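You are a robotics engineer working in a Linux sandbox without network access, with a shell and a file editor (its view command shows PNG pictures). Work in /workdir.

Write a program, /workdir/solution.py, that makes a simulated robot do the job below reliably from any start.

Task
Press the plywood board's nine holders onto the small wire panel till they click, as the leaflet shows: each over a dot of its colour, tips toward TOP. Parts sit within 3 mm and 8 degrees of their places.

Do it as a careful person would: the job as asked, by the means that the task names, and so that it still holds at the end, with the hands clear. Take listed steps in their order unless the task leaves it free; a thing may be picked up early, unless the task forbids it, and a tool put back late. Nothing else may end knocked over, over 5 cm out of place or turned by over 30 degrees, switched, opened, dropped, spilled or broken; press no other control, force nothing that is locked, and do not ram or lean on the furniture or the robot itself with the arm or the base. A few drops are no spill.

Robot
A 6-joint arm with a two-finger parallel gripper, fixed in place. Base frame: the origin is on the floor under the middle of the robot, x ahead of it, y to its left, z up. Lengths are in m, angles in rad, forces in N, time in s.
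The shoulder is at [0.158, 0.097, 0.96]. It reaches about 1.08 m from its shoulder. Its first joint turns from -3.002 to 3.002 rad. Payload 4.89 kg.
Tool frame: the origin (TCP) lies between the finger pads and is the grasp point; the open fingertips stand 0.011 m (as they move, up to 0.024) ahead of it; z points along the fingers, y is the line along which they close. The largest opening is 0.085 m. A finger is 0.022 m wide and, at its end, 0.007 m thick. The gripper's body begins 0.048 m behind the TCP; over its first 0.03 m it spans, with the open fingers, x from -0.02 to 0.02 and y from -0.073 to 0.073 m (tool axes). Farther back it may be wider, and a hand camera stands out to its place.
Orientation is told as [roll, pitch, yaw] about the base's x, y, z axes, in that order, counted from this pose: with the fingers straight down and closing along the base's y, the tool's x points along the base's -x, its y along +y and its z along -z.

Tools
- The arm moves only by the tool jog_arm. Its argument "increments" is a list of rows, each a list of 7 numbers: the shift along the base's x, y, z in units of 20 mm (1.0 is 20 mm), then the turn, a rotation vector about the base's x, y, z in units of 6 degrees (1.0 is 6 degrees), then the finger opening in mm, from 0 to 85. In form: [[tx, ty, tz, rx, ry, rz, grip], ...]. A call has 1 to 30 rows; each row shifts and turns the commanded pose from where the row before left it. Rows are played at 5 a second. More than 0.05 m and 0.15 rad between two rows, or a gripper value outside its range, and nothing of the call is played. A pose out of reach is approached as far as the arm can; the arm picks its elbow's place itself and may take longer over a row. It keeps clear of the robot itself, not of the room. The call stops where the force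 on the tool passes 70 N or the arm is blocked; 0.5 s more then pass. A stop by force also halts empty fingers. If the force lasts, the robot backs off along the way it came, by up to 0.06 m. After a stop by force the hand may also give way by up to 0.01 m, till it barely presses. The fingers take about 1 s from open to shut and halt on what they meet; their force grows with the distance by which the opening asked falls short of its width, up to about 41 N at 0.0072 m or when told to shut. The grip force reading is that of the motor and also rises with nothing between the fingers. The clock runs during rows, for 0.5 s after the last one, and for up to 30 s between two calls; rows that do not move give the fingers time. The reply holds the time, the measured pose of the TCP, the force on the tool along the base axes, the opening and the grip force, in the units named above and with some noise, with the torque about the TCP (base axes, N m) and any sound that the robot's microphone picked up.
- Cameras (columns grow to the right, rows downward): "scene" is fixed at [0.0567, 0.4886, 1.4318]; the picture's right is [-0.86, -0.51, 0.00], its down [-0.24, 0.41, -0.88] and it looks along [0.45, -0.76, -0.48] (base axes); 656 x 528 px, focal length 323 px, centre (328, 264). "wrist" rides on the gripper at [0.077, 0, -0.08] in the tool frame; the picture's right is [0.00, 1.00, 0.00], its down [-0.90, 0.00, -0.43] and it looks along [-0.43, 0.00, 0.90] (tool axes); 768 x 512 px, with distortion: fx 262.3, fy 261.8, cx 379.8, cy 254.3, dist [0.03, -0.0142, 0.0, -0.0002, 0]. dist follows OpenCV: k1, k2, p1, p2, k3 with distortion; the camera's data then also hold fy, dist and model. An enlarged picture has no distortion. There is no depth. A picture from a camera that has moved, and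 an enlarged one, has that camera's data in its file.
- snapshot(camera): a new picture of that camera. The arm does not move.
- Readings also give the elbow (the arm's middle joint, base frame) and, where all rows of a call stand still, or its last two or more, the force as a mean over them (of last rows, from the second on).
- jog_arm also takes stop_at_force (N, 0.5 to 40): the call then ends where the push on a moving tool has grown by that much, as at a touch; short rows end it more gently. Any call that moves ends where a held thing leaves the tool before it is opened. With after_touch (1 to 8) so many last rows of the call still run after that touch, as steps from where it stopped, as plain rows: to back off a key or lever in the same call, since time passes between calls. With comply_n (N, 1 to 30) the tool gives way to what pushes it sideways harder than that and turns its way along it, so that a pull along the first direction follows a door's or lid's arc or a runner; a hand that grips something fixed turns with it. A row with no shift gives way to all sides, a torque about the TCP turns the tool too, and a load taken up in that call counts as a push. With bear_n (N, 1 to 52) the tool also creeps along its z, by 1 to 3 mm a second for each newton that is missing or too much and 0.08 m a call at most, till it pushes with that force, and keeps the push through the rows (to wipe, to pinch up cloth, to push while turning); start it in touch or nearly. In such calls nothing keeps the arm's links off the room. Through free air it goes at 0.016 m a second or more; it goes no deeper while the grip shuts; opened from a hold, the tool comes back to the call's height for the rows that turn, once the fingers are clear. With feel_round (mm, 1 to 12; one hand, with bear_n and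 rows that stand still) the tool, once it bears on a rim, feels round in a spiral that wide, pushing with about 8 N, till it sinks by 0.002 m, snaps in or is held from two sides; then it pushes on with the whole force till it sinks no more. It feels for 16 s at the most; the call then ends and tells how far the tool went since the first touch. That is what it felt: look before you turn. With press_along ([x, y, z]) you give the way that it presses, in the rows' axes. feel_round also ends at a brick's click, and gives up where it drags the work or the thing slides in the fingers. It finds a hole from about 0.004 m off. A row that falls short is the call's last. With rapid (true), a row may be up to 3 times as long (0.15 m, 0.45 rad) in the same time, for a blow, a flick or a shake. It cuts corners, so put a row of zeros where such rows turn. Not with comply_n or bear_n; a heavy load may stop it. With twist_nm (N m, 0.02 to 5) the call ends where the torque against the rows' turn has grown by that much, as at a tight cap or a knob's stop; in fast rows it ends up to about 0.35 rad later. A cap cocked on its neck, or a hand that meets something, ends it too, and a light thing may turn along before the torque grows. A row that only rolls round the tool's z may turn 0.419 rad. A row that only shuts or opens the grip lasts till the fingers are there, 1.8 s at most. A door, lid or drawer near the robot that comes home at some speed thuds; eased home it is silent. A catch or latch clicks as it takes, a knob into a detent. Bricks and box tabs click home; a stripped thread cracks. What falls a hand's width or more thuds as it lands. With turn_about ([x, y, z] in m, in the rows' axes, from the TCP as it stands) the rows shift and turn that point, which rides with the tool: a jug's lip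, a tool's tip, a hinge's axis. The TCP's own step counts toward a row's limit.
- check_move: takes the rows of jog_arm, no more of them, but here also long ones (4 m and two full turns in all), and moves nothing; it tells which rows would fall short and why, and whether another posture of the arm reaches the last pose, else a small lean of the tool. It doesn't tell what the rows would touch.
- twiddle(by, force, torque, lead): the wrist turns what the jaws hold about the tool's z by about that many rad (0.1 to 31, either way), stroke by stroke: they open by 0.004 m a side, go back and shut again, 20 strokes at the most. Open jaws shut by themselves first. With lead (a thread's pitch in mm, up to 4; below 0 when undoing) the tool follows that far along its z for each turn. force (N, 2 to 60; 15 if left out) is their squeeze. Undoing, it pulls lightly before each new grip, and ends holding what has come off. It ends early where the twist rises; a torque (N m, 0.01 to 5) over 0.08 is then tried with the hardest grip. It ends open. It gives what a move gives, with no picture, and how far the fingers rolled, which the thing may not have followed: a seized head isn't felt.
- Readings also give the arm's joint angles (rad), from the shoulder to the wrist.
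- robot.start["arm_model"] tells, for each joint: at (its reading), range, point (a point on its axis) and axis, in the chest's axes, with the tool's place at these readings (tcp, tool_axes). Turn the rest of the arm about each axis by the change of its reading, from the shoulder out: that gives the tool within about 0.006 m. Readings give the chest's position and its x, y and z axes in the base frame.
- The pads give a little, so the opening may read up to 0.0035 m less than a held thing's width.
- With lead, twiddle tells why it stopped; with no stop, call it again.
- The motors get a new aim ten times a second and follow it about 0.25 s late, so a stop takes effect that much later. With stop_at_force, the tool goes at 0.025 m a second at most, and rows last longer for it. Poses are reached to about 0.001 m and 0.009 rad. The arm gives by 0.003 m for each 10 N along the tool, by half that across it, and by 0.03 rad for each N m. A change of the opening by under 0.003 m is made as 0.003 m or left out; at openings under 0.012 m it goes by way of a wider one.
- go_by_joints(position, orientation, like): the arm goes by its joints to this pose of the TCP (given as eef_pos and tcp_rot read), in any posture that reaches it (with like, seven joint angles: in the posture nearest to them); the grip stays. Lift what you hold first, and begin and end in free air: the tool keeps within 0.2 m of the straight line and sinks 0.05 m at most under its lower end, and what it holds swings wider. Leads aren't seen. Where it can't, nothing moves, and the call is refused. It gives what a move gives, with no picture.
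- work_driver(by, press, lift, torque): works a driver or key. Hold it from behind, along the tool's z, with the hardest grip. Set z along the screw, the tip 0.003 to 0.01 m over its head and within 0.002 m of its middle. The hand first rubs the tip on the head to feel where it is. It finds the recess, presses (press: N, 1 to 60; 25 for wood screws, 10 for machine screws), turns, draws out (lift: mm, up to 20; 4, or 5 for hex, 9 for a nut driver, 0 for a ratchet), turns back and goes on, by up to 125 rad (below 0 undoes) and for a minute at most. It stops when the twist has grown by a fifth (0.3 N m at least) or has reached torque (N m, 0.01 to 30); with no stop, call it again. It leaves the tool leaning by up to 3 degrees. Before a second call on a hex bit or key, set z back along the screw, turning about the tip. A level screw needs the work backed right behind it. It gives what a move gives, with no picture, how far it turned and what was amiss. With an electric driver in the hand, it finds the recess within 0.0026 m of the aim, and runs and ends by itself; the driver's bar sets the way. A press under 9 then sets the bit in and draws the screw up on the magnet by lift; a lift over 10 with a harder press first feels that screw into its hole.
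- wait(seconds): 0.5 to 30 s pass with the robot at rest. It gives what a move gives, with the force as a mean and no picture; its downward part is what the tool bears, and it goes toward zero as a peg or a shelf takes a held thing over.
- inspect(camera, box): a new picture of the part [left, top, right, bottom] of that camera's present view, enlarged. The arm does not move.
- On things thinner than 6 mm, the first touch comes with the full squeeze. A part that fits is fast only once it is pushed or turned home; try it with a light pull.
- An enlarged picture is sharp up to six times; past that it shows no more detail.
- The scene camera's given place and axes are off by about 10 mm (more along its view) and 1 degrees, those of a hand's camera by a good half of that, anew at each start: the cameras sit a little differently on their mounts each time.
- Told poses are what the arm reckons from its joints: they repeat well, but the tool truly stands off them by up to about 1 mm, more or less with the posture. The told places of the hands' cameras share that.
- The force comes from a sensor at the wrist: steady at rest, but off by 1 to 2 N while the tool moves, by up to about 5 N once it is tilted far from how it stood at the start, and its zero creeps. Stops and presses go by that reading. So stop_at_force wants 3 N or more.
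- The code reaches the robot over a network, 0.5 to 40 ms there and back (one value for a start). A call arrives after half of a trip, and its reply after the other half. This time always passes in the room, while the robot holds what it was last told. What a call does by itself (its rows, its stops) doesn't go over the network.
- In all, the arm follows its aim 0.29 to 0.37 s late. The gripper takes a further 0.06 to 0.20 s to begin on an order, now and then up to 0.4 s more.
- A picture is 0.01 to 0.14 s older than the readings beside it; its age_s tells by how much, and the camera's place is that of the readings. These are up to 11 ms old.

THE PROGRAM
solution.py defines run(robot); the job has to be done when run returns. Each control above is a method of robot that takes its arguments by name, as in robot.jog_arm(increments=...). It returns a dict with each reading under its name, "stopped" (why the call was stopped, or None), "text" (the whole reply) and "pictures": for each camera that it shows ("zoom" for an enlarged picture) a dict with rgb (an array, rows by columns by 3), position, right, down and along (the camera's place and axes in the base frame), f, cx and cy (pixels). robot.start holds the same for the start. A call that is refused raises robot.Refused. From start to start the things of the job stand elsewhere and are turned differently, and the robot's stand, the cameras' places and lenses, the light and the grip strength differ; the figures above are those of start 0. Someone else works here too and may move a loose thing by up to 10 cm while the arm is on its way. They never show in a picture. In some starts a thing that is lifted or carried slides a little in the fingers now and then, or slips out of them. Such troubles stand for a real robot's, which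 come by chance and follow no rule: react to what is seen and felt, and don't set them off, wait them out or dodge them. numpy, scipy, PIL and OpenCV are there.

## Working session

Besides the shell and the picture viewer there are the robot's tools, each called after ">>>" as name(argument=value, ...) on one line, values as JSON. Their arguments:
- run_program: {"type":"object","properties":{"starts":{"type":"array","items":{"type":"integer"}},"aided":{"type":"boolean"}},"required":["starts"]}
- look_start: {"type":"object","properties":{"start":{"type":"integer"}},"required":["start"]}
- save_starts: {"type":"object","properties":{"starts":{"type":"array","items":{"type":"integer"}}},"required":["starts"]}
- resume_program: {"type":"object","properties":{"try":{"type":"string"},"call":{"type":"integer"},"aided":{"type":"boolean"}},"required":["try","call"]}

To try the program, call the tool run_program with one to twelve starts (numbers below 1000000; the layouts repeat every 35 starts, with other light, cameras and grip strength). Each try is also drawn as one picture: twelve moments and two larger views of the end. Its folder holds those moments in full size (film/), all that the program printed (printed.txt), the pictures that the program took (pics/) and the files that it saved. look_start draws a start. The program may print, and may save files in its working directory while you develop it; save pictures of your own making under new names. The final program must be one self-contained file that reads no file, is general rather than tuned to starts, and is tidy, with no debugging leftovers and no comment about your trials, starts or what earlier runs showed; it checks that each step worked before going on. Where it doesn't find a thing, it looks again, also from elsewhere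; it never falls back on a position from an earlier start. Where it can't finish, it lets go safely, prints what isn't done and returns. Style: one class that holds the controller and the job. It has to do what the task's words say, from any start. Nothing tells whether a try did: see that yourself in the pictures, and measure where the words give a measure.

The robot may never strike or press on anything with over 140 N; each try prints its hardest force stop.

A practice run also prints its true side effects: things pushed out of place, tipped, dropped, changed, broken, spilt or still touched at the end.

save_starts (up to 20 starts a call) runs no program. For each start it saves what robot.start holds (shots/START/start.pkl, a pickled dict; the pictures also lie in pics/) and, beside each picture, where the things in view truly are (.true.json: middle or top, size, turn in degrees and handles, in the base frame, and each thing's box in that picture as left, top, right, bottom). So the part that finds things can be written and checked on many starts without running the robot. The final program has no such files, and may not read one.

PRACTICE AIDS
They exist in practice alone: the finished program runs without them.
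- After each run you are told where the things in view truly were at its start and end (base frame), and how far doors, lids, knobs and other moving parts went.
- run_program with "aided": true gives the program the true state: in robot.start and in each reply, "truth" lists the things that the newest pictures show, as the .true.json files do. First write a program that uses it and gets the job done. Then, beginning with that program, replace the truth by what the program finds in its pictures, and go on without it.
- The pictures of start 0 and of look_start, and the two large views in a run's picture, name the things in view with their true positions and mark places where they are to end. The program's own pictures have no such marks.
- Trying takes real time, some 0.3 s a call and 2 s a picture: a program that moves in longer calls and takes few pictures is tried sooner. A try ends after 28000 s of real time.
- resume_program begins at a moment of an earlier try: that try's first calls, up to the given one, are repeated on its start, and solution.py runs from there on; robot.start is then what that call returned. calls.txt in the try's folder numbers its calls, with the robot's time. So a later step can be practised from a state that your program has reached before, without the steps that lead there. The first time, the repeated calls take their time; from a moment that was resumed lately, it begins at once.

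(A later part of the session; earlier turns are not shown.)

```bash
cd /workdir; cat dev/src/75_plan.py dev/src/90_job.py
```

```text
    # ------------------------------------------------------------ choosing grips and places

    def entry(self, poses, widths, openings, terrain):
        """How freely the open hand comes to each pose along its axis, shuts and rises: 0 (not at all) to 3."""
        widths, openings = (np.broadcast_to(values, len(poses)) for values in (widths, openings))
        grade = np.full(len(poses), 3)
        checks = [(poses, openings), (poses, widths), (shifted(poses, HOVER * UP), widths)]
        checks += [(backed_off(poses, back), openings) for back in (5 * MM, 12 * MM, 22 * MM, HOVER)]
        for trial, opening in checks:
            for left in np.array_split(np.flatnonzero(grade), np.count_nonzero(grade) // 250 + 1):
                grade[left] = np.minimum(grade[left], self.clearance(trial[left], opening[left], terrain))
        return grade

    def seat_poses(self, step):
        """The poses in which a step's holder may sit on its crossing."""
        turns = [0.0, np.pi] if holder_shape(LEAFLET[step][0]).symmetric else [0.0]
        return self.board @ frame(DOTS[step] + SEAT_HEIGHT * UP) @ spin(np.array(turns))

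    def set_down_pose(self, holder, rest, grip, width, terrain):
        """A roomy place on the plywood to put the holder down in a resting pose, or None."""
        spots, room = free_spots(terrain)
        upright = rest[2, 2] > 0.9
        here, robot = apply(inverse(self.board), np.array([holder.pose[:3, 3], self.arm.shoulder]))
        way = np.linalg.norm((spots - here)[:, :2], axis=1)
        cost = (way / 0.2 - np.minimum(room, 45 * MM) / (12 * MM) + np.linalg.norm(spots - robot, axis=1) / 0.25
                + np.maximum(SAFE_FRONT - spots[:, 1], 0) / (30 * MM)
                + 2 * sum(np.linalg.norm(spots - spot, axis=1) < 35 * MM for spot in self.poor_spots))
        cost += 3 * ~posture(self.arm, self.board @ frame(spots + 0.08 * UP, HAND_DOWN))[0]
        chosen = [k for k in np.argsort(cost) if room[k] > (20 * MM if upright else holder.shape.height / 2 + 6 * MM)][:40]
        if not chosen:
            return None
        swings = np.arange(-165, 181, 15) * DEG if upright else np.arange(-30, 31, 15) * DEG
        index, swing = grid(chosen, swings).T
        index = index.astype(int)
        toward_robot = np.arctan2(*(robot - spots[index]).T[1::-1])
        centred = shifted(rest, -middle_of(holder.shape, rest) * [1, 1, 0])
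        places = self.board @ frame(spots[index]) @ spin(toward_robot + swing) @ centred
        grade = self.entry(places @ grip, width, width + FINGER_ROOM, terrain)
        effort = np.linalg.norm(posture(self.arm, places @ grip)[1] - posture(self.arm, holder.pose @ grip)[1], axis=1)
        cost = np.where(grade >= 2, cost[index] + 0.2 * effort + (3 - grade) + (0 if upright else abs(swing)), np.inf)
        return places[cost.argmin()] if np.isfinite(cost.min()) else None

    def purposes(self, holder, step, terrain):
        """What can be done with the holder: for each purpose its kind, its resting pose and every grip's cost."""
        table = grip_table(holder.colour)
        options = [("park", None, np.full(len(table.poses), 6.0 + 3 * len(self.poor_spots)))]
        for k, rest in enumerate(holder.shape.rests):
            placed = rest @ table.poses
            fits = (lean(placed) < 61 * DEG) & (hand_height(placed, table.widths + FINGER_ROOM) > 0)
            cost = 1.0 if k == 0 else 3.2 + 3 * len(self.poor_spots) + (rest[2, 2] > 0.15)
            options.append(("move", rest, np.where(fits, cost + 0.3 * (lean(placed) / (45 * DEG)) ** 2, np.inf)))
        if step is not None:
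            aside = np.linalg.norm(table.poses[:, :2, 3], axis=1)
            straight = np.flatnonzero((lean(table.poses) < 11 * DEG) & (aside < 5 * MM) & (table.marks > 0.45))
            widths, cost = table.widths[straight], np.full(len(table.poses), np.inf)
            grade = np.max([self.entry(seat @ table.poses[straight], widths, widths + FINGER_ROOM, terrain)
                            for seat in self.seat_poses(step)], axis=0)
            tip_height = table.poses[straight, 2, 3] - tip_reach(widths)
            cost[straight] = np.where(grade >= 2, 3 * lean(table.poses[straight]) + aside[straight] / (12 * MM)
                                      + tip_height / (40 * MM) + 0.3 * (3 - grade) - 1.5, np.inf)
            options.append(("seat", None, cost))
        return options

    def plan(self, holder, step, terrain):
        """The best next move for a holder: onto the step's crossing, else upright, laid handily or anyhow."""
        table = grip_table(holder.colour)
        picks = holder.pose @ table.poses
        usable = np.flatnonzero(lean(picks) < 61 * DEG)
        tips = apply(inverse(self.board) @ picks[usable], on_both_fingers(TIP_POINTS, table.widths[usable] + 4 * MM))
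        usable = usable[headroom(terrain.fingers[0], tips).min(1) > 0]
        usable = usable[posture(self.arm, picks[usable])[0]]
        picks, grips, widths, marks = picks[usable], table.poses[usable], table.widths[usable], table.marks[usable]
        options = self.purposes(holder, step, terrain)
        costs = np.array([cost[usable] for _, _, cost in options])
        purpose = costs.argmin(0)
        cost = costs.min(0) + 2 * (1 - marks) + 25 * np.maximum(0.15 - marks, 0) + 0.3 * (lean(picks) / (45 * DEG)) ** 2
        for poor in self.poor_grips:
            cost += 0.8 * (abs(apply(picks, TIP_POINTS) - apply(poor, TIP_POINTS)).max((1, 2)) < 6 * MM)
        entries, tried = [], set()
        for batch in np.array_split(np.argsort(cost), len(cost) // 400 + 1):
            for room, penalty in ((FINGER_ROOM, 0.0), (4.5 * MM, 0.4)):
                grade = self.entry(picks[batch], widths[batch], widths[batch] + room, terrain)
                entries += [(cost[k] + penalty + (0, 1.2, 0.3, 0)[g], k, room) for k, g in zip(batch, grade) if g]
            limit = cost[batch[-1]] if len(batch) and cost[batch[-1]] < cost.max() else np.inf
            for total, k, room in sorted(entry for entry in entries if entry[0] <= limit):
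                kind, rest, _ = options[purpose[k]]
                attitude = (purpose[k], *np.round(grips[k, :3, :3], 2).ravel())
                if attitude in tried or (len(tried) > 25 and kind != "park"):
                    continue
                tried.add(attitude)
                move = Record(kind=kind, holder=holder, grip=grips[k], width=widths[k], opening=widths[k] + room,
                              cost=total, mark=marks[k], place=None)
                if kind == "seat":
                    seats = self.seat_poses(step)
                    grade = self.entry(seats @ move.grip, move.width, move.width + FINGER_ROOM, terrain)
                    move.place = seats[np.argmax(grade - abs(posture(self.arm, seats @ move.grip)[1][:, 3]) / 10)]
                elif kind == "move":
                    move.place = self.set_down_pose(holder, rest, move.grip, move.width, terrain)
                if kind == "park" or move.place is not None:
                    return move
        return None

    def pointing_at(self, tips, tilt, roll):
        """Tool poses with the shut fingertips at some places, rolled and leaning away from the robot."""
        outward = unit((tips - self.arm.shoulder) * [1, 1, 0])
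        axes = turn(tilt[:, None] * np.cross(outward, UP)) @ self.board[:3, :3] @ turn(np.outer(roll, UP)) @ HAND_DOWN
        return backed_off(frame(tips, axes), tip_reach(0.0))

    def fingertip_poses(self, points, terrain):
        """Tool poses with the shut fingertips on the highest of some points of the board's frame, best first."""
        top = points[points[:, 2] > points[:, 2].max() - 1.5 * MM].mean(0)
        x, y, roll, tilt = grid(*[np.arange(-6, 7, 3) * MM] * 2, np.arange(0, 360, 30) * DEG, [0, 15 * DEG, 30 * DEG]).T
        tips = np.stack([top[0] + x, top[1] + y, np.full_like(x, points[:, 2].max())], -1)
        tools = self.pointing_at(apply(self.board, tips), tilt, roll)
        cost = np.hypot(x, y) / (6 * MM) + tilt / (15 * DEG) + abs(posture(self.arm, tools)[1][:, 3]) / 10
        cost += sum(abs(tools - poor).max((1, 2)) < 0.01 for poor in self.poor_grips)
        cost[self.entry(shifted(tools, -2 * MM * UP), 0.0, 0.0, terrain) < 2] = np.inf
        return tools[np.argsort(cost)[:min(60, np.isfinite(cost).sum())]]

    def untried_ways(self, holder):
        """Level directions in the board's frame, less those in which the holder has lately failed to move."""
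        directions = turn(np.outer(np.arange(24) * 15 * DEG, UP))[:, 0]
        for pose, tried in self.poor_ways[-4:]:
            if np.linalg.norm(middle_of(holder.shape, pose) - middle_of(holder.shape, holder.pose)) < 6 * MM:
                directions = directions[directions @ self.board[:3, :3].T @ tried < 0.82]
        return directions

    def sliding_ways(self, holder, points, terrain):
        """Ways along which a holder's points can slide toward more room, best first; then mere nudges."""
        room = ndimage.distance_transform_edt(terrain.bare.heights < points[:, 2].min() + 6 * MM) * terrain.bare.cell
        room = Record(heights=-room, origin=terrain.bare.origin, cell=terrain.bare.cell)
        outward = unit((holder.pose[:3, 3] - self.arm.shoulder) * [1, 1, 0])
        directions, ways = self.untried_ways(holder), []
        for way in directions:
            path = points + np.arange(16)[:, None, None] * 3 * MM * way
            caught = (headroom(terrain.bare, path) < -1.5 * MM).mean(1)
            free = np.cumprod((caught <= caught[0] + 0.004) & (path[..., 1].min(1) > DESK_FRONT)).sum()
            for k in range(3, free, 3):
                gain = np.minimum(headroom(room, path[k] * [1, 1, 0]), 25 * MM).mean()
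                loss = 0.02 * k * 3 * MM * (1 + 4 * dot(self.board[:3, :3] @ way, outward))
                ways.append((gain - loss, k * 3 * MM * way))
        ways = [way for _, way in sorted(ways, key=lambda item: -item[0])[:40:4]]
        nudges = 12 * MM * self.chance.permutation(directions)[:3]
        return ways + [way for way in nudges if points[:, 1].min() + way[1] > DESK_FRONT]

    def plan_drag(self, holder, step):
        """A fingertip pose on top of a holder, and a way to slide it to where it is easier to grip."""
        terrain = self.terrain(holder)
        points = apply(inverse(self.board) @ holder.pose, holder.shape.surface[::7])
        tools, moves = self.fingertip_poses(points, terrain), []
        for way in self.sliding_ways(holder, points, terrain):
            way, clear = self.board[:3, :3] @ way, tools
            for share in np.linspace(0.2, 1, 5):
                clear = clear[self.clearance(shifted(clear, share * way - 2 * MM * UP), 0.0, terrain) >= 2]
            if len(clear) and len(moves) < 4:
                after = self.plan(Record(**{**vars(holder), "pose": shifted(holder.pose, way)}), step, terrain)
                moves.append(Record(kind="drag", holder=holder, tool=clear[0], way=way,
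                                    cost=4.0 + (after.cost if after else 10.0)))
        return min(moves, key=lambda move: move.cost, default=None)

    def plan_push(self, holder):
        """A fingertip pose beside the upper part of a holder, and a way to push it out of a cell of the panel."""
        terrain, moves = self.terrain(holder), []
        points = apply(inverse(self.board) @ holder.pose, holder.shape.surface[::7])
        top, fitted = points[:, 2].max(), DOTS[list(self.seated)]
        upper = points[points[:, 2] > top - 5 * MM].mean(0)
        back, aside, depth, roll, tilt = grid(np.arange(12, 34, 3) * MM, [-4 * MM, 0, 4 * MM], np.array([4, 7, 10]) * MM,
                                              np.arange(4) * np.pi / 2, [0, 12 * DEG]).T
        for way in self.untried_ways(holder):
            tips = upper * [1, 1, 0] - np.outer(back, way) + np.outer(aside, np.cross(UP, way)) + np.outer(top - depth, UP)
            tools = self.pointing_at(apply(self.board, tips), tilt, roll + np.arctan2(way[1], way[0]))
            stroke = 25 * MM * (way + 0.2 * UP)
            cost = (back + abs(aside) - depth) / (10 * MM) + tilt / (12 * DEG) + self.chance.random()
            cost += 5 * np.exp(-(np.linalg.norm((fitted - points.mean(0) - stroke)[:, :2], axis=1) / (30 * MM)) ** 2).sum()
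            left = np.flatnonzero(self.entry(tools, 0.0, 0.0, self.relief) >= 2)
            for share in np.linspace(0.2, 1, 5):
                left = left[self.clearance(shifted(tools[left], self.board[:3, :3] @ stroke * share), 0.0, terrain) > 0]
                if share > 0.5 and len(left):
                    k = left[cost[left].argmin()]
                    moves.append(Record(kind="push", holder=holder, tool=tools[k], way=self.board[:3, :3] @ stroke * share,
                                        cost=cost[k] - 3 * share))
        return min(moves, key=lambda move: move.cost, default=None)

    def way_out(self):
        """Tool poses that thread the held holder out of the panel and raise it a little; none if it lies apart.

        The way is two short moves and a lift, found by keeping the best of ever narrower random trials.
        """
        holder, to_board = self.held, inverse(self.board)
        start, grip = to_board @ self.pose @ holder.in_hand, inverse(holder.in_hand)
        centre = middle_of(holder.shape, start)
        fitted = [apply(to_board @ other.pose, other.shape.edges) for other in self.seated.values()]
        rods = np.vstack([RODS, *(np.pad(points, ((0, 0), (0, 1))) for points in fitted)])
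        reach = np.linalg.norm(rods[:, None, :2] - apply(start, holder.shape.probes)[:, :2], axis=2).min(1)
        if reach.min() > 6 * MM:
            return []
        rods, share = rods[reach < 14 * MM], np.arange(1, 7)[:, None] / 6
        longest = np.repeat([10 * MM, 30 * DEG], 3)
        best = np.zeros((1, 2, 6))
        for round_ in range(12):
            trials = best[self.chance.integers(len(best), size=200)]
            trials = np.concatenate([best, trials + 0.35 * 0.85 ** round_ * self.chance.normal(size=trials.shape)])
            trials /= np.maximum(np.linalg.norm(trials, axis=2, keepdims=True), 1)
            first, second = np.split(trials * longest, 2, axis=1)
            lift = np.maximum(TEST_LIFT - (first + second)[..., 2:3], 5 * MM) * np.r_[UP, 0, 0, 0]
            poses = nudged(start, centre, np.hstack([first * share, first + second * share, first + second + lift * share]))
            gap = np.stack([gap_to_rods(holder.shape, pose, rods) for pose in np.swapaxes(poses, 0, 1)], 1)
            gap = np.minimum(gap, apply(poses, holder.shape.corners)[..., 2].min(-1) + MM)
            tight = np.maximum(1.2 - gap / MM, 0) ** 2
            tools = self.board @ poses @ grip
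            cost = 0.3 * tight.max(1) + tight.mean(1) + 0.1 * np.linalg.norm(trials, axis=2).sum(1)
            cost += 10 * sum(self.clearance(tools[:, k], holder.width, spare=0.0) == 0 for k in (5, 11))
            best = trials[np.argsort(cost)[:12]]
        return list(tools[cost.argmin()])

    # ------------------------------------------------------------ the job

    def park(self):
        """Put the held holder down on the plywood, in whatever way its grip allows."""
        holder = self.held
        holder.pose, grip = self.pose @ holder.in_hand, inverse(holder.in_hand)
        try:
            for rest in holder.shape.rests:
                place = self.set_down_pose(holder, rest, grip, holder.width, self.relief)
                if place is not None:
                    return self.put_down(place)
        except Setback as setback:
            print(setback)
        if self.held:
            self.put_down_by_touch()

    def put_down_by_touch(self):
        """Lower the held holder over the roomiest spot till something touches, and let go."""
        spots, room = free_spots(self.relief)
        spots = apply(self.board, spots[np.argsort(-room)[:60]])
        overhead = np.array([frame(spot + 0.11 * UP) @ spin(roll) @ frame(axes=HAND_DOWN)
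                             for spot in spots for roll in np.arange(4) * np.pi / 2])
        goals = overhead[self.clearance(shifted(overhead, -0.07 * UP), self.held.width) > 0]
        if len(goals):
            self.travel(goals[0])
        self.feel_to(np.r_[self.pose[:2, 3], self.board[2, 3]], 3.0)
        holder = self.let_go()
        self.unsure.append(np.r_[holder.pose[:2, 3], self.board[2, 3] + 10 * MM])

    def strays(self):
        """The loose holders that lie on the panel."""
        places = [apply(inverse(self.board) @ holder.pose, holder.shape.middle[None])[0] for holder in self.loose]
        return [holder for holder, place in zip(self.loose, places) if (abs(place[:2]) < [0.15, 0.075]).all()]

    def wanted(self, step):
        """The holders to deal with for a step: any that lie on the panel, else those of its colour."""
        return self.strays() or [holder for holder in self.loose if holder.colour == LEAFLET[step][0]]

    def choose_move(self, step):
        """A move for a wanted holder; if none is easy, one that makes room for it."""
        wanted = [(holder, step if holder.colour == LEAFLET[step][0] else None) for holder in self.wanted(step)]
        moves = [self.plan(holder, aim, self.terrain(holder)) for holder, aim in wanted]
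        if not any(moves) and len(self.poor_ways) % 3 < 2:
            moves += [self.plan_push(holder) for holder in self.strays()]
        if all(move is None or move.cost > 6.0 for move in moves):
            for holder, aim in wanted:
                moves.append(self.plan_drag(holder, aim))
                for other in self.loose:
                    if other is not holder and distance_to(other, middle_of(holder.shape, holder.pose)) < 60 * MM:
                        after = self.plan(holder, aim, self.terrain(holder, other))
                        move = after and self.plan(other, None, self.terrain(other))
                        if move:
                            move.cost += after.cost
                            moves.append(move)
        return min(filter(None, moves), key=lambda move: move.cost, default=None)

    def look_for_lost(self):
        """Look where a holder may have gone; while one is missing, from other sides too, and then everywhere."""
        while self.unsure:
            place = self.unsure.pop()
            self.look_closely(place)
            if len(self.neighbours()) < len(LEAFLET):
                self.look_closely(place)
            if len(self.neighbours()) < len(LEAFLET) and not self.unsure:
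                self.survey()

    def next_move(self, step):
        """Choose a move, having looked closely at the holder that it is for."""
        colour = LEAFLET[step][0]
        for _ in range(6):
            if not self.wanted(step):
                self.survey()
            move, wanted = self.choose_move(step), self.wanted(step)
            self.vain_searches = 0 if wanted else self.vain_searches + 1
            if not wanted:
                raise Setback(f"no {NAMES[colour]} is to be seen")
            places = [middle_of(holder.shape, holder.pose) for holder in ([move.holder] if move else wanted)]
            unseen = [place for place in places if all(np.linalg.norm(place - other) > 30 * MM for other in self.looked)]
            if move and not unseen:
                return move
            if not unseen:
                break
            self.look_closely(unseen[0])
        raise Setback(f"there is no way to grip the {NAMES[colour]}")

    def advance(self, step):
        """Make one move toward getting a step done."""
        if self.held:
            return self.park()
        self.looked = []
        self.look_for_lost()
        self.attempt(self.press_in_place, step)
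        if step in self.seated:
            return
        move = self.next_move(step)
        if move.kind == "drag":
            return self.drag(move)
        if move.kind == "push":
            return self.push(move)
        self.pick_up(move)
        if move.kind == "seat":
            return self.press_home(move.place, step)
        if move.kind == "park":
            return self.park()
        self.put_down(move.place)
        if move.place[2, 2] < 0.9:
            self.poor_spots.append(apply(inverse(self.board), move.place[None, :3, 3])[0])

    def attempt(self, action, *arguments):
        """Do something; say so if it goes wrong."""
        try:
            action(*arguments)
        except (Setback, self.robot.Refused) as trouble:
            print(f"Setback: {trouble}")

    def open_steps(self):
        return [step for step in range(len(LEAFLET)) if step not in self.seated]

    def work_on(self, step):
        """Make moves toward a step for as long as it is the leaflet's first open one, within reason."""
        self.poor_spots, self.poor_grips, self.poor_ways = [], [], []
        for _ in range(20):
            if self.open_steps()[:1] == [step] and self.vain_searches < 5:
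                self.attempt(self.advance, step)

    def check_again(self, step):
        """Look at a fitted holder once more, and press it again if something was heard to pop out near it."""
        holder = self.seated[step]
        self.go_to_view(self.on_board(*DOTS[step]), self.board[:3, :3] @ [0, -0.05, 0.2], raised=14 * DEG)
        self.check_seat(step)
        if any(np.linalg.norm((place - holder.pose[:3, 3])[:2]) < 70 * MM for place in self.pops):
            self.press_on_top(holder)

    def stand_clear(self):
        """End with nothing in the hand and the hand above everything."""
        if self.held:
            self.attempt(self.park)
        if self.held:
            self.feel_to(np.r_[self.pose[:2, 3], self.board[2, 3]], 3.0)
            self.let_go()
        if self.board is not None:
            self.slide(max(self.board[2, 3] + 0.15 - self.pose[2, 3], 0.0) * UP)

    def do_job(self):
        for _ in range(3):
            if self.wood is None:
                self.attempt(self.learn_desk)
        rounds = Counter()
        while self.wood is not None and self.open_steps() and rounds[self.open_steps()[0]] < 3:
            step = self.open_steps()[0]
            rounds[step] += 1
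            self.work_on(step)
            if not self.open_steps():
                for step in range(len(LEAFLET)):
                    self.attempt(self.check_again, step)
        self.attempt(self.stand_clear)
        undone = ", ".join(f"{step + 1} ({NAMES[LEAFLET[step][0]]})" for step in self.open_steps())
        print(f"Not done: step {undone}." if undone else "All nine holders are pressed home.")


def run(robot):
    PanelFitter(robot).do_job()
```

```bash
cd /workdir; cat dev/src/80_actions.py; cat dev/x_debug.py dev/x_watch.py dev/build.py
```

```text
    # ------------------------------------------------------------ handling a holder

    def view_of(self, shape, pose):
        """A picture that a holder at this pose fills."""
        centre = middle_of(shape, pose)
        distance = np.linalg.norm((self.pose @ self.mount)[:3, 3] - centre)
        return self.sorted_view(centre, float(np.clip(distance / (shape.height + 25 * MM) * 1.7, 2, 4.5)))

    def withdraw(self, distance):
        self.slide(-distance * self.pose[:3, 2], step=6 * MM)

    def reach_depth(self, holder, tool):
        """How far the tool must back off from this pose to be clear of the holder."""
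        behind = apply(inverse(tool) @ holder.pose, holder.shape.corners)[:, 2].min()
        return max(HOVER, tip_reach(0.0) - behind + 15 * MM)

    def pick_up(self, move):
        """Take a loose holder with the planned grip and lift it."""
        holder, name = move.holder, NAMES[move.holder.colour]
        back = self.reach_depth(holder, holder.pose @ move.grip)
        self.poor_grips.append(holder.pose @ move.grip)
        self.set_fingers(move.opening)
        self.travel(backed_off(holder.pose @ move.grip, back))
        seen = sight(self.view_of(holder.shape, holder.pose), self.board, holder, holder.pose, self.neighbours(holder))
        shift = middle_of(holder.shape, seen.pose) - middle_of(holder.shape, holder.pose)
        if seen.support < 0.5:
            raise Setback(f"the {name} is no longer where it was")
        holder.pose = shifted(holder.pose, shift)
        goal = holder.pose @ move.grip
        self.settle(backed_off(goal, back))
        if self.feel_to(goal[:3, 3]) > 2.5 * MM:
            self.withdraw(back)
            raise Setback(f"the fingers met something on their way to the {name}")
        self.set_fingers(0)
        if not -4.5 * MM < self.gap - move.width < 2 * MM:
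            self.set_fingers(move.opening)
            self.withdraw(back)
            raise Setback(f"the grip on the {name} failed")
        holder.in_hand, holder.width = inverse(self.pose) @ holder.pose, self.gap
        holder.in_hand = frame(holder.in_hand[:3, 3] * [1, 0, 1] + inverse(move.grip)[:3, 3] * [0, 1, 0],
                               move.grip[:3, :3].T)
        self.held, self.loose = holder, [other for other in self.loose if other is not holder]
        self.relief = self.terrain()
        self.free_from_wires()
        self.slide((goal[2, 3] + HOVER - self.pose[2, 3]) * UP, step=6 * MM)
        exposure = SAFE_FRONT - apply(inverse(self.board), holder.pose[None, :3, 3])[0, 1]
        if exposure > 40 * MM:  # away from the desk's edge before anything else
            self.play(self.route(shifted(self.pose, exposure * self.board[:3, 1])) or [])

    def wires_below(self):
        """How far the hand camera shows the wires under the held holder from their place, and how clearly."""
        holder = self.held
        holder.pose = self.pose @ holder.in_hand
        centre = apply(inverse(self.board), middle_of(holder.shape, holder.pose)[None])[0]
        below = np.clip(centre, [-0.13, -0.055, 0.0], [0.13, 0.055, 0.0])
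        view = self.sorted_view(self.on_board(*below), 2.5)
        wires, support = sight_wires(view, self.board, [holder, *self.neighbours()], below)
        return apply(wires, below[None])[0] - self.on_board(*below), support

    def free_from_wires(self):
        """Work the held holder out from between the wires; put it back if the loose panel comes along."""
        start, way = self.pose, self.way_out()
        if not way:
            return
        offset, support = self.wires_below()
        if not self.play(way, stop_at_force=8.0):
            new_offset, new_support = self.wires_below()
            if new_support > 0.7 * support and np.linalg.norm(new_offset - offset) < 2.5 * MM:
                return
        reached = np.argmin([abs(pose - self.pose).sum() for pose in way])
        self.play([*way[reached::-1], start])
        self.loose.append(self.let_go())
        raise Setback("the holder is caught on the wires")

    def hover_over(self, place):
        """Carry the held holder to just above a place and see how it sits in the fingers; return the view."""
        holder, name = self.held, NAMES[self.held.colour]
        for _ in range(3):
            self.travel(shifted(place @ inverse(holder.in_hand), HOVER * UP))
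            expected = self.pose @ holder.in_hand
            view = self.view_of(holder.shape, expected)
            seen = sight_in_hand(view, self.board, holder)
            if seen.support < 0.5:
                raise Setback(f"the {name} can't be made out between the fingers")
            holder.pose, holder.in_hand = seen.pose, inverse(self.pose) @ seen.pose
            if apart(holder.shape, seen.pose, expected) < 2.5 * MM:
                return view
            if not self.entry(place[None] @ inverse(holder.in_hand), holder.width, holder.width + FINGER_ROOM, self.relief)[0]:
                break
        raise Setback(f"the {name} has slid too far in the fingers")

    def lower_to(self, goal, force):
        """Come straight down on a pose from above; return how far above it something was touched."""
        self.settle(shifted(goal, HOVER * UP))
        self.zero = self.force_at_rest()
        return self.feel_to(goal[:3, 3] - 4 * MM * UP, force) - 4 * MM

    def rise_over(self, goal):
        self.slide(goal[:3, 3] + HOVER * UP - self.pose[:3, 3], step=6 * MM)

    def let_go(self):
        """Open the fingers around the held holder and draw them back."""
        holder, self.held = self.held, None
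        holder.pose = self.pose @ holder.in_hand
        self.set_fingers(holder.width + FINGER_ROOM)
        self.withdraw(self.reach_depth(holder, self.pose))
        return holder

    def put_down(self, place):
        """Set the held holder on the plywood."""
        self.hover_over(place)
        goal = place @ inverse(self.held.in_hand)
        if self.lower_to(goal, 3.0) > 5 * MM:
            self.rise_over(goal)
            self.hover_over(place)
            goal = place @ inverse(self.held.in_hand)
            if self.lower_to(goal, 3.0) > 5 * MM:
                self.rise_over(goal)
                self.poor_spots.append(apply(inverse(self.board), place[None, :3, 3])[0])
                self.unsure.append(place[:3, 3])
                raise Setback("something lies where the holder was to be put down")
        self.loose.append(self.let_go())
        self.relief = self.terrain()

    def drag(self, move):
        """Slide a holder to a roomier place with the shut fingertips on top of it."""
        self.poor_grips.append(move.tool)
        self.poor_ways.append((move.holder.pose, unit(move.way)))
        self.set_fingers(0)
        self.travel(shifted(move.tool, HOVER * UP))
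        if self.feel_to(move.tool[:3, 3] - 4 * MM * UP, 3.0) < 8 * MM and self.reply["stopped"]:
            self.slide(-MM * UP)
            self.slide(move.way, step=3 * MM, stop_at_force=8.0)
        self.slide(HOVER * UP, step=6 * MM)
        self.unsure.append(middle_of(move.holder.shape, move.holder.pose) + move.way / 2)

    def push(self, move):
        """Tip a holder out of a cell of the panel with the side of the shut fingertips."""
        self.poor_ways.append((move.holder.pose, unit(move.way)))
        self.set_fingers(0)
        self.travel(shifted(move.tool, HOVER * UP))
        if self.feel_to(move.tool[:3, 3], 3.0) < 3 * MM:
            self.slide(move.way, step=2 * MM, stop_at_force=6.0)
            self.slide(-1.5 * MM * unit(move.way))
        self.slide(HOVER * UP, step=6 * MM)
        self.unsure.append(middle_of(move.holder.shape, move.holder.pose) + move.way / 2)

    # ------------------------------------------------------------ pressing a holder home

    def force_at_rest(self):
        self.play([self.pose] * 3)
        return np.array(self.reply["wrist_force"])

    def load_to(self, force, till_click=False):
        """Lower or raise the aim in small steps till the hand pushes straight down with a force."""
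        for _ in range(30):
            felt = np.array(self.reply["wrist_force"]) - self.zero
            if abs(felt[2] - force) < 1.5 or (till_click and self.clicked):
                return
            aim = np.r_[0.15 * felt[:2], np.clip(0.35 * (felt[2] - force), -2.0, 5.0)] * MM
            self.play([shifted(self.pose, aim)] * 3)

    def push_till_click(self):
        """Push down ever harder till it clicks, then ease off.

        The panel lies loose in its brackets, so the hand must never pull on a seated holder.
        """
        self.load_to(PRESS_LIMIT, till_click=True)
        self.load_to(2.0)

    def registered(self, view, place, holders):
        """A place on the panel, corrected by where a view shows the wires around it."""
        crossing = apply(inverse(self.board), place[None, :3, 3])[0] * [1, 1, 0]
        wires, support = sight_wires(view, self.board, holders, crossing)
        return wires @ inverse(self.board) @ place if support > 0.55 else place

    def straddle(self, place):
        """Lower the held holder till its legs straddle both wires of its crossing."""
        highest = -np.inf
        for x, y in ((0, 0), (-1.3, 0), (1.3, 0), (0, 1.2), (0, -1.2), (-2.6, 0), (2.6, 0)):
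            seat = self.registered(self.hover_over(place), place, [self.held, *self.neighbours()])
            goal = seat @ inverse(self.held.in_hand) @ frame([x * MM, y * MM, 0.0])
            if self.lower_to(goal, 8.0) < 5 * MM or self.clicked or self.pose[2, 3] < highest - 5.5 * MM:
                return
            highest = max(highest, self.pose[2, 3])
            self.rise_over(goal)
        raise Setback(f"the legs of the {NAMES[self.held.colour]} don't go over the wires")

    def press_on_top(self, holder):
        """Press a holder that stands on its crossing with the shut fingertips; return whether it is down."""
        tilt, roll = grid([0, 10 * DEG, 20 * DEG], [0, np.pi]).T
        goals = self.pointing_at(holder.pose[:3, 3] + holder.shape.height * UP, tilt, roll)
        goal = goals[self.entry(goals, 0.0, 0.0, self.terrain(holder)).argmax()]
        self.set_fingers(0)
        self.travel(shifted(goal, HOVER * UP))
        down = -3 * MM < self.lower_to(goal, 4.0) < 6 * MM
        if down:
            self.clicked = False
            self.push_till_click()
        self.rise_over(goal)
        return down

    def sits_at(self, holder, place):
        """Whether the hand camera shows the holder at this place on the panel."""
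        view, others = self.view_of(holder.shape, place), self.neighbours(holder)
        place = self.registered(view, place, [holder, *others])
        seen = sight(view, self.board, holder, place, others)
        return seen.support > 0.5 and apart(holder.shape, seen.pose, place) < 3 * MM

    def check_seat(self, step):
        """See that a fitted holder is on its crossing; if a closer look finds it off there, it counts as loose."""
        holder = self.seated[step]
        if self.sits_at(holder, holder.pose):
            return
        del self.seated[step]
        self.look_closely(middle_of(holder.shape, holder.pose))
        elsewhere = [other for other in self.loose if np.linalg.norm((other.pose - holder.pose)[:3, 3]) > 4 * MM]
        if len(elsewhere) == len(self.loose) and self.missing(holder.colour) <= 0:
            raise Setback(f"the {NAMES[holder.colour]} is off its crossing")
        self.loose, self.seated[step] = elsewhere, holder
        self.relief = self.terrain()

    def count_as_seated(self, holder, place, step):
        holder.pose, self.seated[step] = place, holder
        self.loose = [other for other in self.loose if other is not holder]
        self.relief = self.terrain()
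        self.check_seat(step)

    def press_home(self, place, step):
        """Press the held holder onto its crossing till it clicks, and let go."""
        self.clicked = False
        self.straddle(place)
        self.push_till_click()
        holder = self.let_go()
        if not self.clicked:
            self.unsure.append(middle_of(holder.shape, place))
            raise Setback(f"the {NAMES[holder.colour]} didn't click")
        self.count_as_seated(holder, place, step)

    def press_in_place(self, step):
        """If a loose holder already stands on a step's crossing, press it home from above."""
        for holder, place in product(self.loose, self.seat_poses(step)):
            if holder.colour == LEAFLET[step][0] and apart(holder.shape, holder.pose, place) < 4 * MM:
                self.looked = []
                if self.press_on_top(holder):
                    self.count_as_seated(holder, place, step)
                return
import pickle,time,functools,builtins,traceback
np.set_printoptions(precision=2,suppress=True,linewidth=200)
DBG=Record(n=0,k=0,log=open('log.txt','w'),calls=0,summary=[],f=None)
def L(*a): builtins.print(*a,file=DBG.log,flush=True)
def print(*a):
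    L('!!',*a); DBG.summary.append('!%s@%d'%(' '.join(map(str,a)).split(': ')[-1][-26:],DBG.calls))
def _mm(f,p): return (apply(inverse(f.board),np.reshape(p,(1,3)))[0]*1e3).round(1)
def _h(f,h):
    z=(inverse(f.board)@h.pose)[:3,2]
    return '%s%s el%d az%d s%.2f'%(h.colour,_mm(f,middle_of(h.shape,h.pose)).round().astype(int),np.degrees(np.arcsin(np.clip(z[2],-1,1))),np.degrees(np.arctan2(z[1],z[0])),getattr(h,'score',0))
def _tell(f,m):
    if m is None: return 'NONE'
    if m.kind in ('drag','push'): return m.kind.upper()+' %s way %s c%.2f lean %d'%(_h(f,m.holder),(m.way@f.board[:3,:3]*1e3).round(),m.cost,np.degrees(lean(m.tool)))
    if m.kind=='park': return 'PARKMOVE %s c%.2f m%.2f lean %d'%(_h(f,m.holder),m.cost,m.mark,np.degrees(lean(m.holder.pose@m.grip)))
    h=m.holder; kind='SEAT' if m.kind=='seat' else 'stand' if m.place[2,2]>.9 else 'lay'
    return '%s %s c%.2f m%.2f ax%s w%.0f o%.0f lean %d>%d'%(kind,_h(f,h),m.cost,m.mark,'xyz'[abs(m.grip[:3,1]).argmax()],m.width*1e3,m.opening*1e3,np.degrees(lean(h.pose@m.grip)),np.degrees(lean(m.place@m.grip)))+(' tip%.1f'%((m.grip[2,3]-tip_reach(m.width))*1e3) if m.kind=='seat' else ' at%s'%_mm(f,m.place[:3,3])[:2].astype(int))
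def _wrap(name,after=None,before=None):
    g=getattr(PanelFitter,name)
    def w(self,*a,**k):
        DBG.f=self
        if before: before(self,*a,**k)
        r=g(self,*a,**k)
        if after: after(self,r,*a,**k)
        return r
    setattr(PanelFitter,name,w)
def _draw(f,v,hs):
    im=v.rgb.copy()
    for shape,pose in hs:
        for u in project(v,visible_edges(shape,pose,v,f.board,[])[0])[0]: cv2.circle(im,tuple((u*16).astype(int)),14,(255,0,255),-1,shift=4)
    return im[...,::-1]
def _shot(view,holder,pose,r,held):
    f=DBG.f; shape=holder.shape
    R=f.pose[:3,:3]; d=(middle_of(shape,r.pose)-middle_of(shape,pose))@R*1e3; w=np.degrees(difference(pose,r.pose)[1]@R)
    L('   sight#%d %s x1 sup %.2f d'%(DBG.n,'held' if held else 'free',r.support),d.round(1),w.round(1),'gap %.1f'%(f.gap*1e3),'SLID' if held and apart(shape,pose,r.pose)>2.5e-3 else '')
    if held and apart(shape,pose,r.pose)>2.5e-3: DBG.summary.append('~')
    cv2.imwrite('d%03d.jpg'%DBG.n,_draw(f,view,[(shape,r.pose)]))
    pickle.dump(dict(view=_slim(view),pose=pose,seen=r.pose,held=held,colour=holder.colour,board=f.board,wood=f.wood),open('d%03d.pkl'%DBG.n,'wb')); DBG.n+=1
_s0,_s1,_s2=sight,sight_in_hand,sight_wires
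def sight(view,board,holder,pose,*a,**k):
    r=_s0(view,board,holder,pose,*a,**k)
    if not DBG.f.held: _shot(view,holder,pose,r,False)
    return r
def sight_in_hand(view,board,holder):
    r=_s1(view,board,holder); _shot(view,holder,view.tool@holder.in_hand,r,True); return r
def sight_wires(view,board,hs,c):
    r=_s2(view,board,hs,c); L('   wires %.2f'%r[1],((apply(inverse(board)@r[0],c[None])[0]-c)*1e3).round(1)); return r
def _slim(v): return dict(jpg=cv2.imencode('.jpg',v.rgb,[1,97])[1],**{k:getattr(v,k) for k in ('pose','focal','centre','tool','gap')})
def _state(f): return dict(board=f.board,arm=vars(f.arm),wood=f.wood,loose=[(h.colour,h.pose) for h in f.loose],seated={k:(h.colour,h.pose) for k,h in f.seated.items()},pose=f.pose)
def _views(f,r,*a,**k): DBG.views=r; DBG.before=_state(f)
def _looked(f,r,place=None,*a,**k):
    vs=DBG.views
    L('  %s#%d call %d'%('look' if place is not None else 'SURVEY',DBG.k,DBG.calls),'' if place is None else _mm(f,place).round(),len(vs),'views:',' | '.join(_h(f,h) for h in f.loose if place is None or np.linalg.norm(middle_of(h.shape,h.pose)-place)<.08))
    if vs: cv2.imwrite('k%03d.jpg'%DBG.k,np.hstack([_draw(f,v,[(h.shape,h.pose) for h in f.loose]) for v in vs]))
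    pickle.dump(dict(views=[_slim(v) for v in vs],place=place,before=DBG.before,**_state(f)),open('k%03d.pkl'%DBG.k,'wb')); DBG.k+=1
def _pick(f,m):
    L(' t%.0f call %d'%(f.reply['clock'],DBG.calls),_tell(f,m)); DBG.summary.append(m.holder.colour[:3]+('D' if m.kind=='drag' else 'K' if m.kind=='push' else 'P' if m.kind=='park' else 'S' if m.kind=='seat' else 'u' if m.place[2,2]>.9 else 'l'))
def _load(f,r,force,*a,**k):
    L('   load',force,'F',(np.array(f.reply['wrist_force'])-f.zero).round(1),'at',(_mm(f,(f.pose@f.held.in_hand if f.held else f.pose)[:3,3])-DOTS[DBG.step]*1e3).round(1),f.clicked,'gap %.1f'%(f.gap*1e3))
def _note(f,r,reply):
    if reply.get('stopped') and 'as was asked' not in reply['stopped']: L('   STOP call',DBG.calls,reply['stopped'],'gap %.1f'%(f.gap*1e3),np.round(reply['wrist_force'],1))
    if reply.get('heard') not in (None,'snap'): L('   HEARD',reply['heard'])
_wrap('views_from',_views); _wrap('look_closely',_looked); _wrap('pick_up',None,_pick); _wrap('drag',None,_pick); _wrap('push',None,_pick); _wrap('press_on_top',None,lambda f,h: print('TOP PRESS')); _wrap('load_to',_load); _wrap('note',_note)
_wrap('survey',lambda f,r,*a,**k:(setattr(DBG,'views',r),_looked(f,r)))
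_wrap('advance',None,lambda f,step,*a,**k:(setattr(DBG,'step',step),L('STEP',step+1,'call',DBG.calls)))
_wrap('plan',lambda f,r,h,*a,**k: L('    plan NONE',_h(f,h)) if r is None else None)
_wrap('learn_desk',lambda f,r: pickle.dump(f.clutter.astype(np.float32),open('clutter.pkl','wb')))
_wrap('sits_at',lambda f,r,*a: None if r else print('DOUBT'))
def _wo(f,r):
    if r: a,b=[inverse(f.board)@p@f.held.in_hand for p in (f.pose,r[11])]; L('   WAY',((middle_of(f.held.shape,b)-middle_of(f.held.shape,a))*1e3).round(),np.degrees(difference(a,b)[1]).round()); DBG.summary.append('W')
_wrap('way_out',_wo)
_wrap('park',None,lambda f: print('PARK')); _wrap('put_down_by_touch',None,lambda f: print('BY TOUCH'))
_wrap('feel_to',lambda f,r,p,*a,**k: L('   feel short %.1f'%(r*1e3),((f.pose[:3,3]-p)*1e3).round(1),'F',np.round(f.reply['wrist_force'],1),'stop' if f.reply['stopped'] else ''))
class _Count:
    def __init__(s,r): s.r=r; s.start=r.start; s.Refused=r.Refused
    def __getattr__(s,n):
        g=getattr(s.r,n)
        def w(*a,**k): DBG.calls+=1; return g(*a,**k)
        return w
_run=run
def run(robot):
    t=time.time()
    try: _run(_Count(robot))
    except Exception: L(traceback.format_exc()); DBG.summary.append('CRASH '+traceback.format_exc().strip().split(chr(10))[-1][-80:])
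    builtins.print('seated',len(DBG.f.seated),'real %.0f'%(time.time()-t),'calls',DBG.calls,'rss',__import__('resource').getrusage(0).ru_maxrss//1024,' '.join(DBG.summary).replace('slipped out of the fingers','slip')[-600:])
class Abort(Exception): pass
DBG.t0=time.time(); DBG.panel=None; DBG.truth=[]; DBG.cap=5400; DBG.watch=True; DBG.lastp=None
_ga0=_Count.__getattr__
def _ga1(s,n):
    g=_ga0(s,n)
    def w(*a,**k):
        if time.time()-DBG.t0>DBG.cap: raise Abort('time cap')
        r=g(*a,**k); f=DBG.f
        if n=='inspect' and r.get('truth') and f is not None and f.wood is not None:
            DBG.truth=r['truth']
            for t in r['truth']:
                if t['name']=='small wire panel':
                    p=_mm(f,np.array(t['centre']))
                    if DBG.panel is None: DBG.panel=p; L('PANEL',t)
                    if DBG.lastp is None or abs(p-DBG.lastp).max()>.5: L('PANEL at',p,t['yaw'],t.get('tilt'),t['foot_top_z'],'call',DBG.calls); DBG.lastp=p
                    if DBG.watch and abs(p-DBG.panel).max()>2.5:
                        cv2.imwrite('abort.jpg',np.asarray(r['pictures']['zoom']['rgb'])[...,2::-1]); raise Abort('panel moved %s call %d'%(p,DBG.calls))
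                if t['name'] in NAMES.values() and t['centre'][2]<.5: raise Abort('on floor')
        return r
    return w
_Count.__getattr__=_ga1
def _tr(f,r,place):
    L('     true:',' | '.join('%s%s t%s'%(t['name'][:6],_mm(f,np.array(t['centre'])).round().astype(int),t.get('tilt')) for t in DBG.truth if t['name'] in NAMES.values() and np.linalg.norm(np.array(t['centre'])-place)<.06))
_wrap('look_closely',_tr)
import glob,sys
src=''.join(open(f).read() for f in sorted(glob.glob('/workdir/dev/src/*.py')))
open('/workdir/dev/sol.py','w').write(src)
for extra in sys.argv[1:]: src+='\n\n'+open(extra).read()
open('/workdir/solution.py','w').write(src)
```

```bash
cd /workdir; grep -n "TOP PRESS" runs/020_start6/log.txt; awk '/TOP PRESS/{f=1} f{print; n++} n>75{exit}' runs/020_start6/log.txt | cut -c1-220
```

```text
24:!! TOP PRESS
230:!! TOP PRESS
!! TOP PRESS
   feel short 4.6 [-0.  -0.3  4.6] F [0.6 0.1 2.3] stop
   load 55.0 F [-3.4  0.6 25.4] at [-0.   0.8 51.2] True gap 0.0
   load 2.0 F [ 1.5 -1.   3.3] at [-0.1  0.6 51.6] True gap 0.0
   wires 0.79 [ 0.6 -0.5  0.1]
   sight#3 free x1 sup 0.94 d [-0.5  0.1 -0.3] [-0.2  1.   0.2] gap 0.0 
STEP 2 call 109
  look#4 call 115 [271.  28.   8.] 3 views: white[195   7   9] el0 az-25 s1.53 | white[262 -14   9] el0 az-106 s1.80 | orange[270  28   7] el-5 az98 s1.78
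     true: pliers[270  29   8] t96 | short [262 -13   9] t90
 t202 call 115 lay orange[270  28   7] el-5 az98 s1.78 c4.78 m0.36 axx w28 o37 lean 0>0 at[241  66]
   sight#4 free x1 sup 0.89 d [-0.4 -0.2 -0.1] [-0.   0.5  0. ] gap 36.8 
   feel short 0.6 [-0.4  0.5 -0.2] F [-0.1  0.   1.1] 
   sight#5 held x1 sup 0.87 d [-0.3  0.  -0.2] [-0.3 -0.1  0.6] gap 28.0 
   feel short 3.7 [-0.4 -0.3  3.7] F [ 0.  -0.8  1.5] stop
STEP 2 call 132
  look#5 call 138 [240.  44.   8.] 3 views: white[195   7   9] el0 az-25 s1.53 | white[262 -14   9] el0 az-106 s1.80 | orange[241  44   7] el-5 az-93 s1.75
     true: pliers[240  44   8] t96 | short [195   8   9] t90
 t250 call 138 stand orange[241  44   7] el-5 az-93 s1.75 c3.37 m0.18 axx w28 o37 lean 35>60 at[200  64]
   sight#6 free x1 sup 0.88 d [-0.7  0.3 -0.3] [-0.2 -0.1  0. ] gap 36.8 
   feel short 0.6 [ 0.4 -0.3  0.3] F [ 0.2 -0.8  1.4] 
   sight#7 held x1 sup 0.89 d [0.1 0.3 0.1] [-0.8 -0.3 -0.8] gap 28.0 
   feel short 3.7 [ 0.3 -0.   3.7] F [ 0.3  1.8 -0.2] stop
STEP 2 call 154
  look#6 call 160 [200.  64.  22.] 3 views: white[195   7   9] el0 az-25 s1.53 | orange[200  64  22] el89 az-9 s1.77
     true: pliers[200  64  22] t0 | short [195   8   9] t90
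 t295 call 160 SEAT orange[200  64  22] el89 az-9 s1.77 c-1.00 m0.92 axx w28 o37 lean 0>0 tip13.5
   sight#8 free x1 sup 0.91 d [-0.  -0.1  0.1] [-0.1  0.1 -0. ] gap 36.8 
   feel short 0.9 [-0.1 -0.3  0.8] F [ 0.6 -0.4  0.8] 
DROP orange [ 2. 41. 59.]
   STOP call 170 it left the tool (test) gap 0.0 [ 0.5 -0.4  0.3]
!! Setback: the pliers fork slipped out of the fingers
STEP 2 call 171
  look#7 call 177 [ 3. 41. 10.] 3 views: orange[-14  71  14] el12 az87 s1.71
     true: pliers[-14  71  15] t77
  look#8 call 183 [-14.  71.  14.] 3 views: orange[-14  71  15] el12 az87 s1.74
     true: pliers[-14  71  15] t77
 t340 call 183 lay orange[-14  71  15] el12 az87 s1.74 c6.72 m0.76 axx w28 o37 lean 11>10 at[-221    3]
   sight#9 free x1 sup 0.86 d [-0.3 -0.1 -0. ] [-0.1  0.5 -0. ] gap 36.8 
   feel short 1.1 [ 0.1 -0.8  0.7] F [1.1 0.  0.3] 
   WAY [-2. -3.  8.] [-0. -3. -4.]
   wires 0.91 [-0.2  0.2 -0.1]
   wires 0.90 [-0.2 -0.  -0.2]
   sight#10 held x1 sup 0.92 d [ 0.4 -0.   0.2] [-0.2 -0.6  0.4] gap 28.0 
   feel short 3.4 [-0.4  0.6  3.4] F [ 0.1 -0.7  1.5] stop
STEP 2 call 202
  look#9 call 208 [-211.  -16.    8.] 3 views: white[-280   -2    8] el0 az139 s1.68 | orange[-210  -16    8] el0 az-59 s1.75
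     true: pliers[-211  -16    9] t90
 t398 call 208 stand orange[-210  -16    8] el0 az-59 s1.75 c2.56 m0.55 axx w28 o37 lean 30>59 at[-200  -26]
   sight#11 free x1 sup 0.85 d [-0.4  0.7 -0.1] [-0.1 -0.3 -0.1] gap 36.8 
   feel short 1.1 [-0.8  0.7  0.1] F [-0.3 -0.9  1.7] 
   sight#12 held x1 sup 0.90 d [-0.9  0.2 -0.6] [ 0.  -0.4 -0.2] gap 28.0 
   feel short 4.2 [0.1 0.4 4.2] F [0.3 1.5 0. ] stop
STEP 2 call 224
  look#10 call 230 [-200.  -26.   23.] 3 views: orange[-200  -26   22] el89 az161 s1.78
     true: pliers[-200  -26   22] t0
 t441 call 230 SEAT orange[-200  -26   22] el89 az161 s1.78 c-1.00 m0.92 axx w28 o37 lean 0>0 tip13.5
   sight#13 free x1 sup 0.88 d [-0.7  0.3 -0.3] [-0.2  1.   0. ] gap 37.2 
   feel short 0.8 [0.5 0.6 0.2] F [0.2 0.  0.5] 
   sight#14 held x1 sup 0.86 d [-0.   0.1  2.9] [-0.2  0.4  0.1] gap 28.0 SLID
   sight#15 held x1 sup 0.86 d [-0.3  0.1 -0.2] [ 0.1  0.2 -0. ] gap 28.0 
   wires 0.78 [-0.2  0.1 -0.2]
   feel short 5.6 [ 0.  -0.2  5.6] F [ 0.  -0.1  1.5] stop
   load 55.0 F [-0.7  0.8 21.2] at [-0.6  0.4  2.6] True gap 28.0
   load 2.0 F [ 0.2 -0.1  1. ] at [-0.5  0.3  2.6] True gap 28.0
   wires 0.84 [-0.1 -0.4 -0.1]
   sight#16 free x1 sup 0.88 d [-0.2 -0.  -0.1] [-0.1  0.1  0.3] gap 36.8 
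STEP 3 call 259
  look#11 call 265 [-312.  -16.    6.] 3 views: green[-312  -16    6] el13 az-9 s1.74 | white[-280   -2    9] el0 az139 s1.71
     true: long c[-312  -15    6] t77 | short [-280   -1    9] t90
 t504 call 265 stand green[-312  -16    6] el13 az-9 s1.74 c2.00 m0.72 axy w18 o27 lean 36>40 at[-210  -16]
   sight#17 free x1 sup 0.94 d [-0.1 -0.  -0. ] [-0.4 -0.7 -0.2] gap 26.8 
   feel short 0.8 [-0.4  0.2  0.7] F [-1.8 -0.7  1.4] 
   sight#18 held x1 sup 0.93 d [ 0.1 -0.6  0.1] [-0.  -0.4  0.1] gap 18.0 
   feel short 3.9 [0.9 0.3 3.8] F [1.2 0.7 0.5] stop
STEP 3 call 281
  look#12 call 287 [-210.  -15.   28.] 3 views: white[-280   -2    9] el0 az139 s1.71 | green[-210  -16   28] el89 az60 s1.73
```

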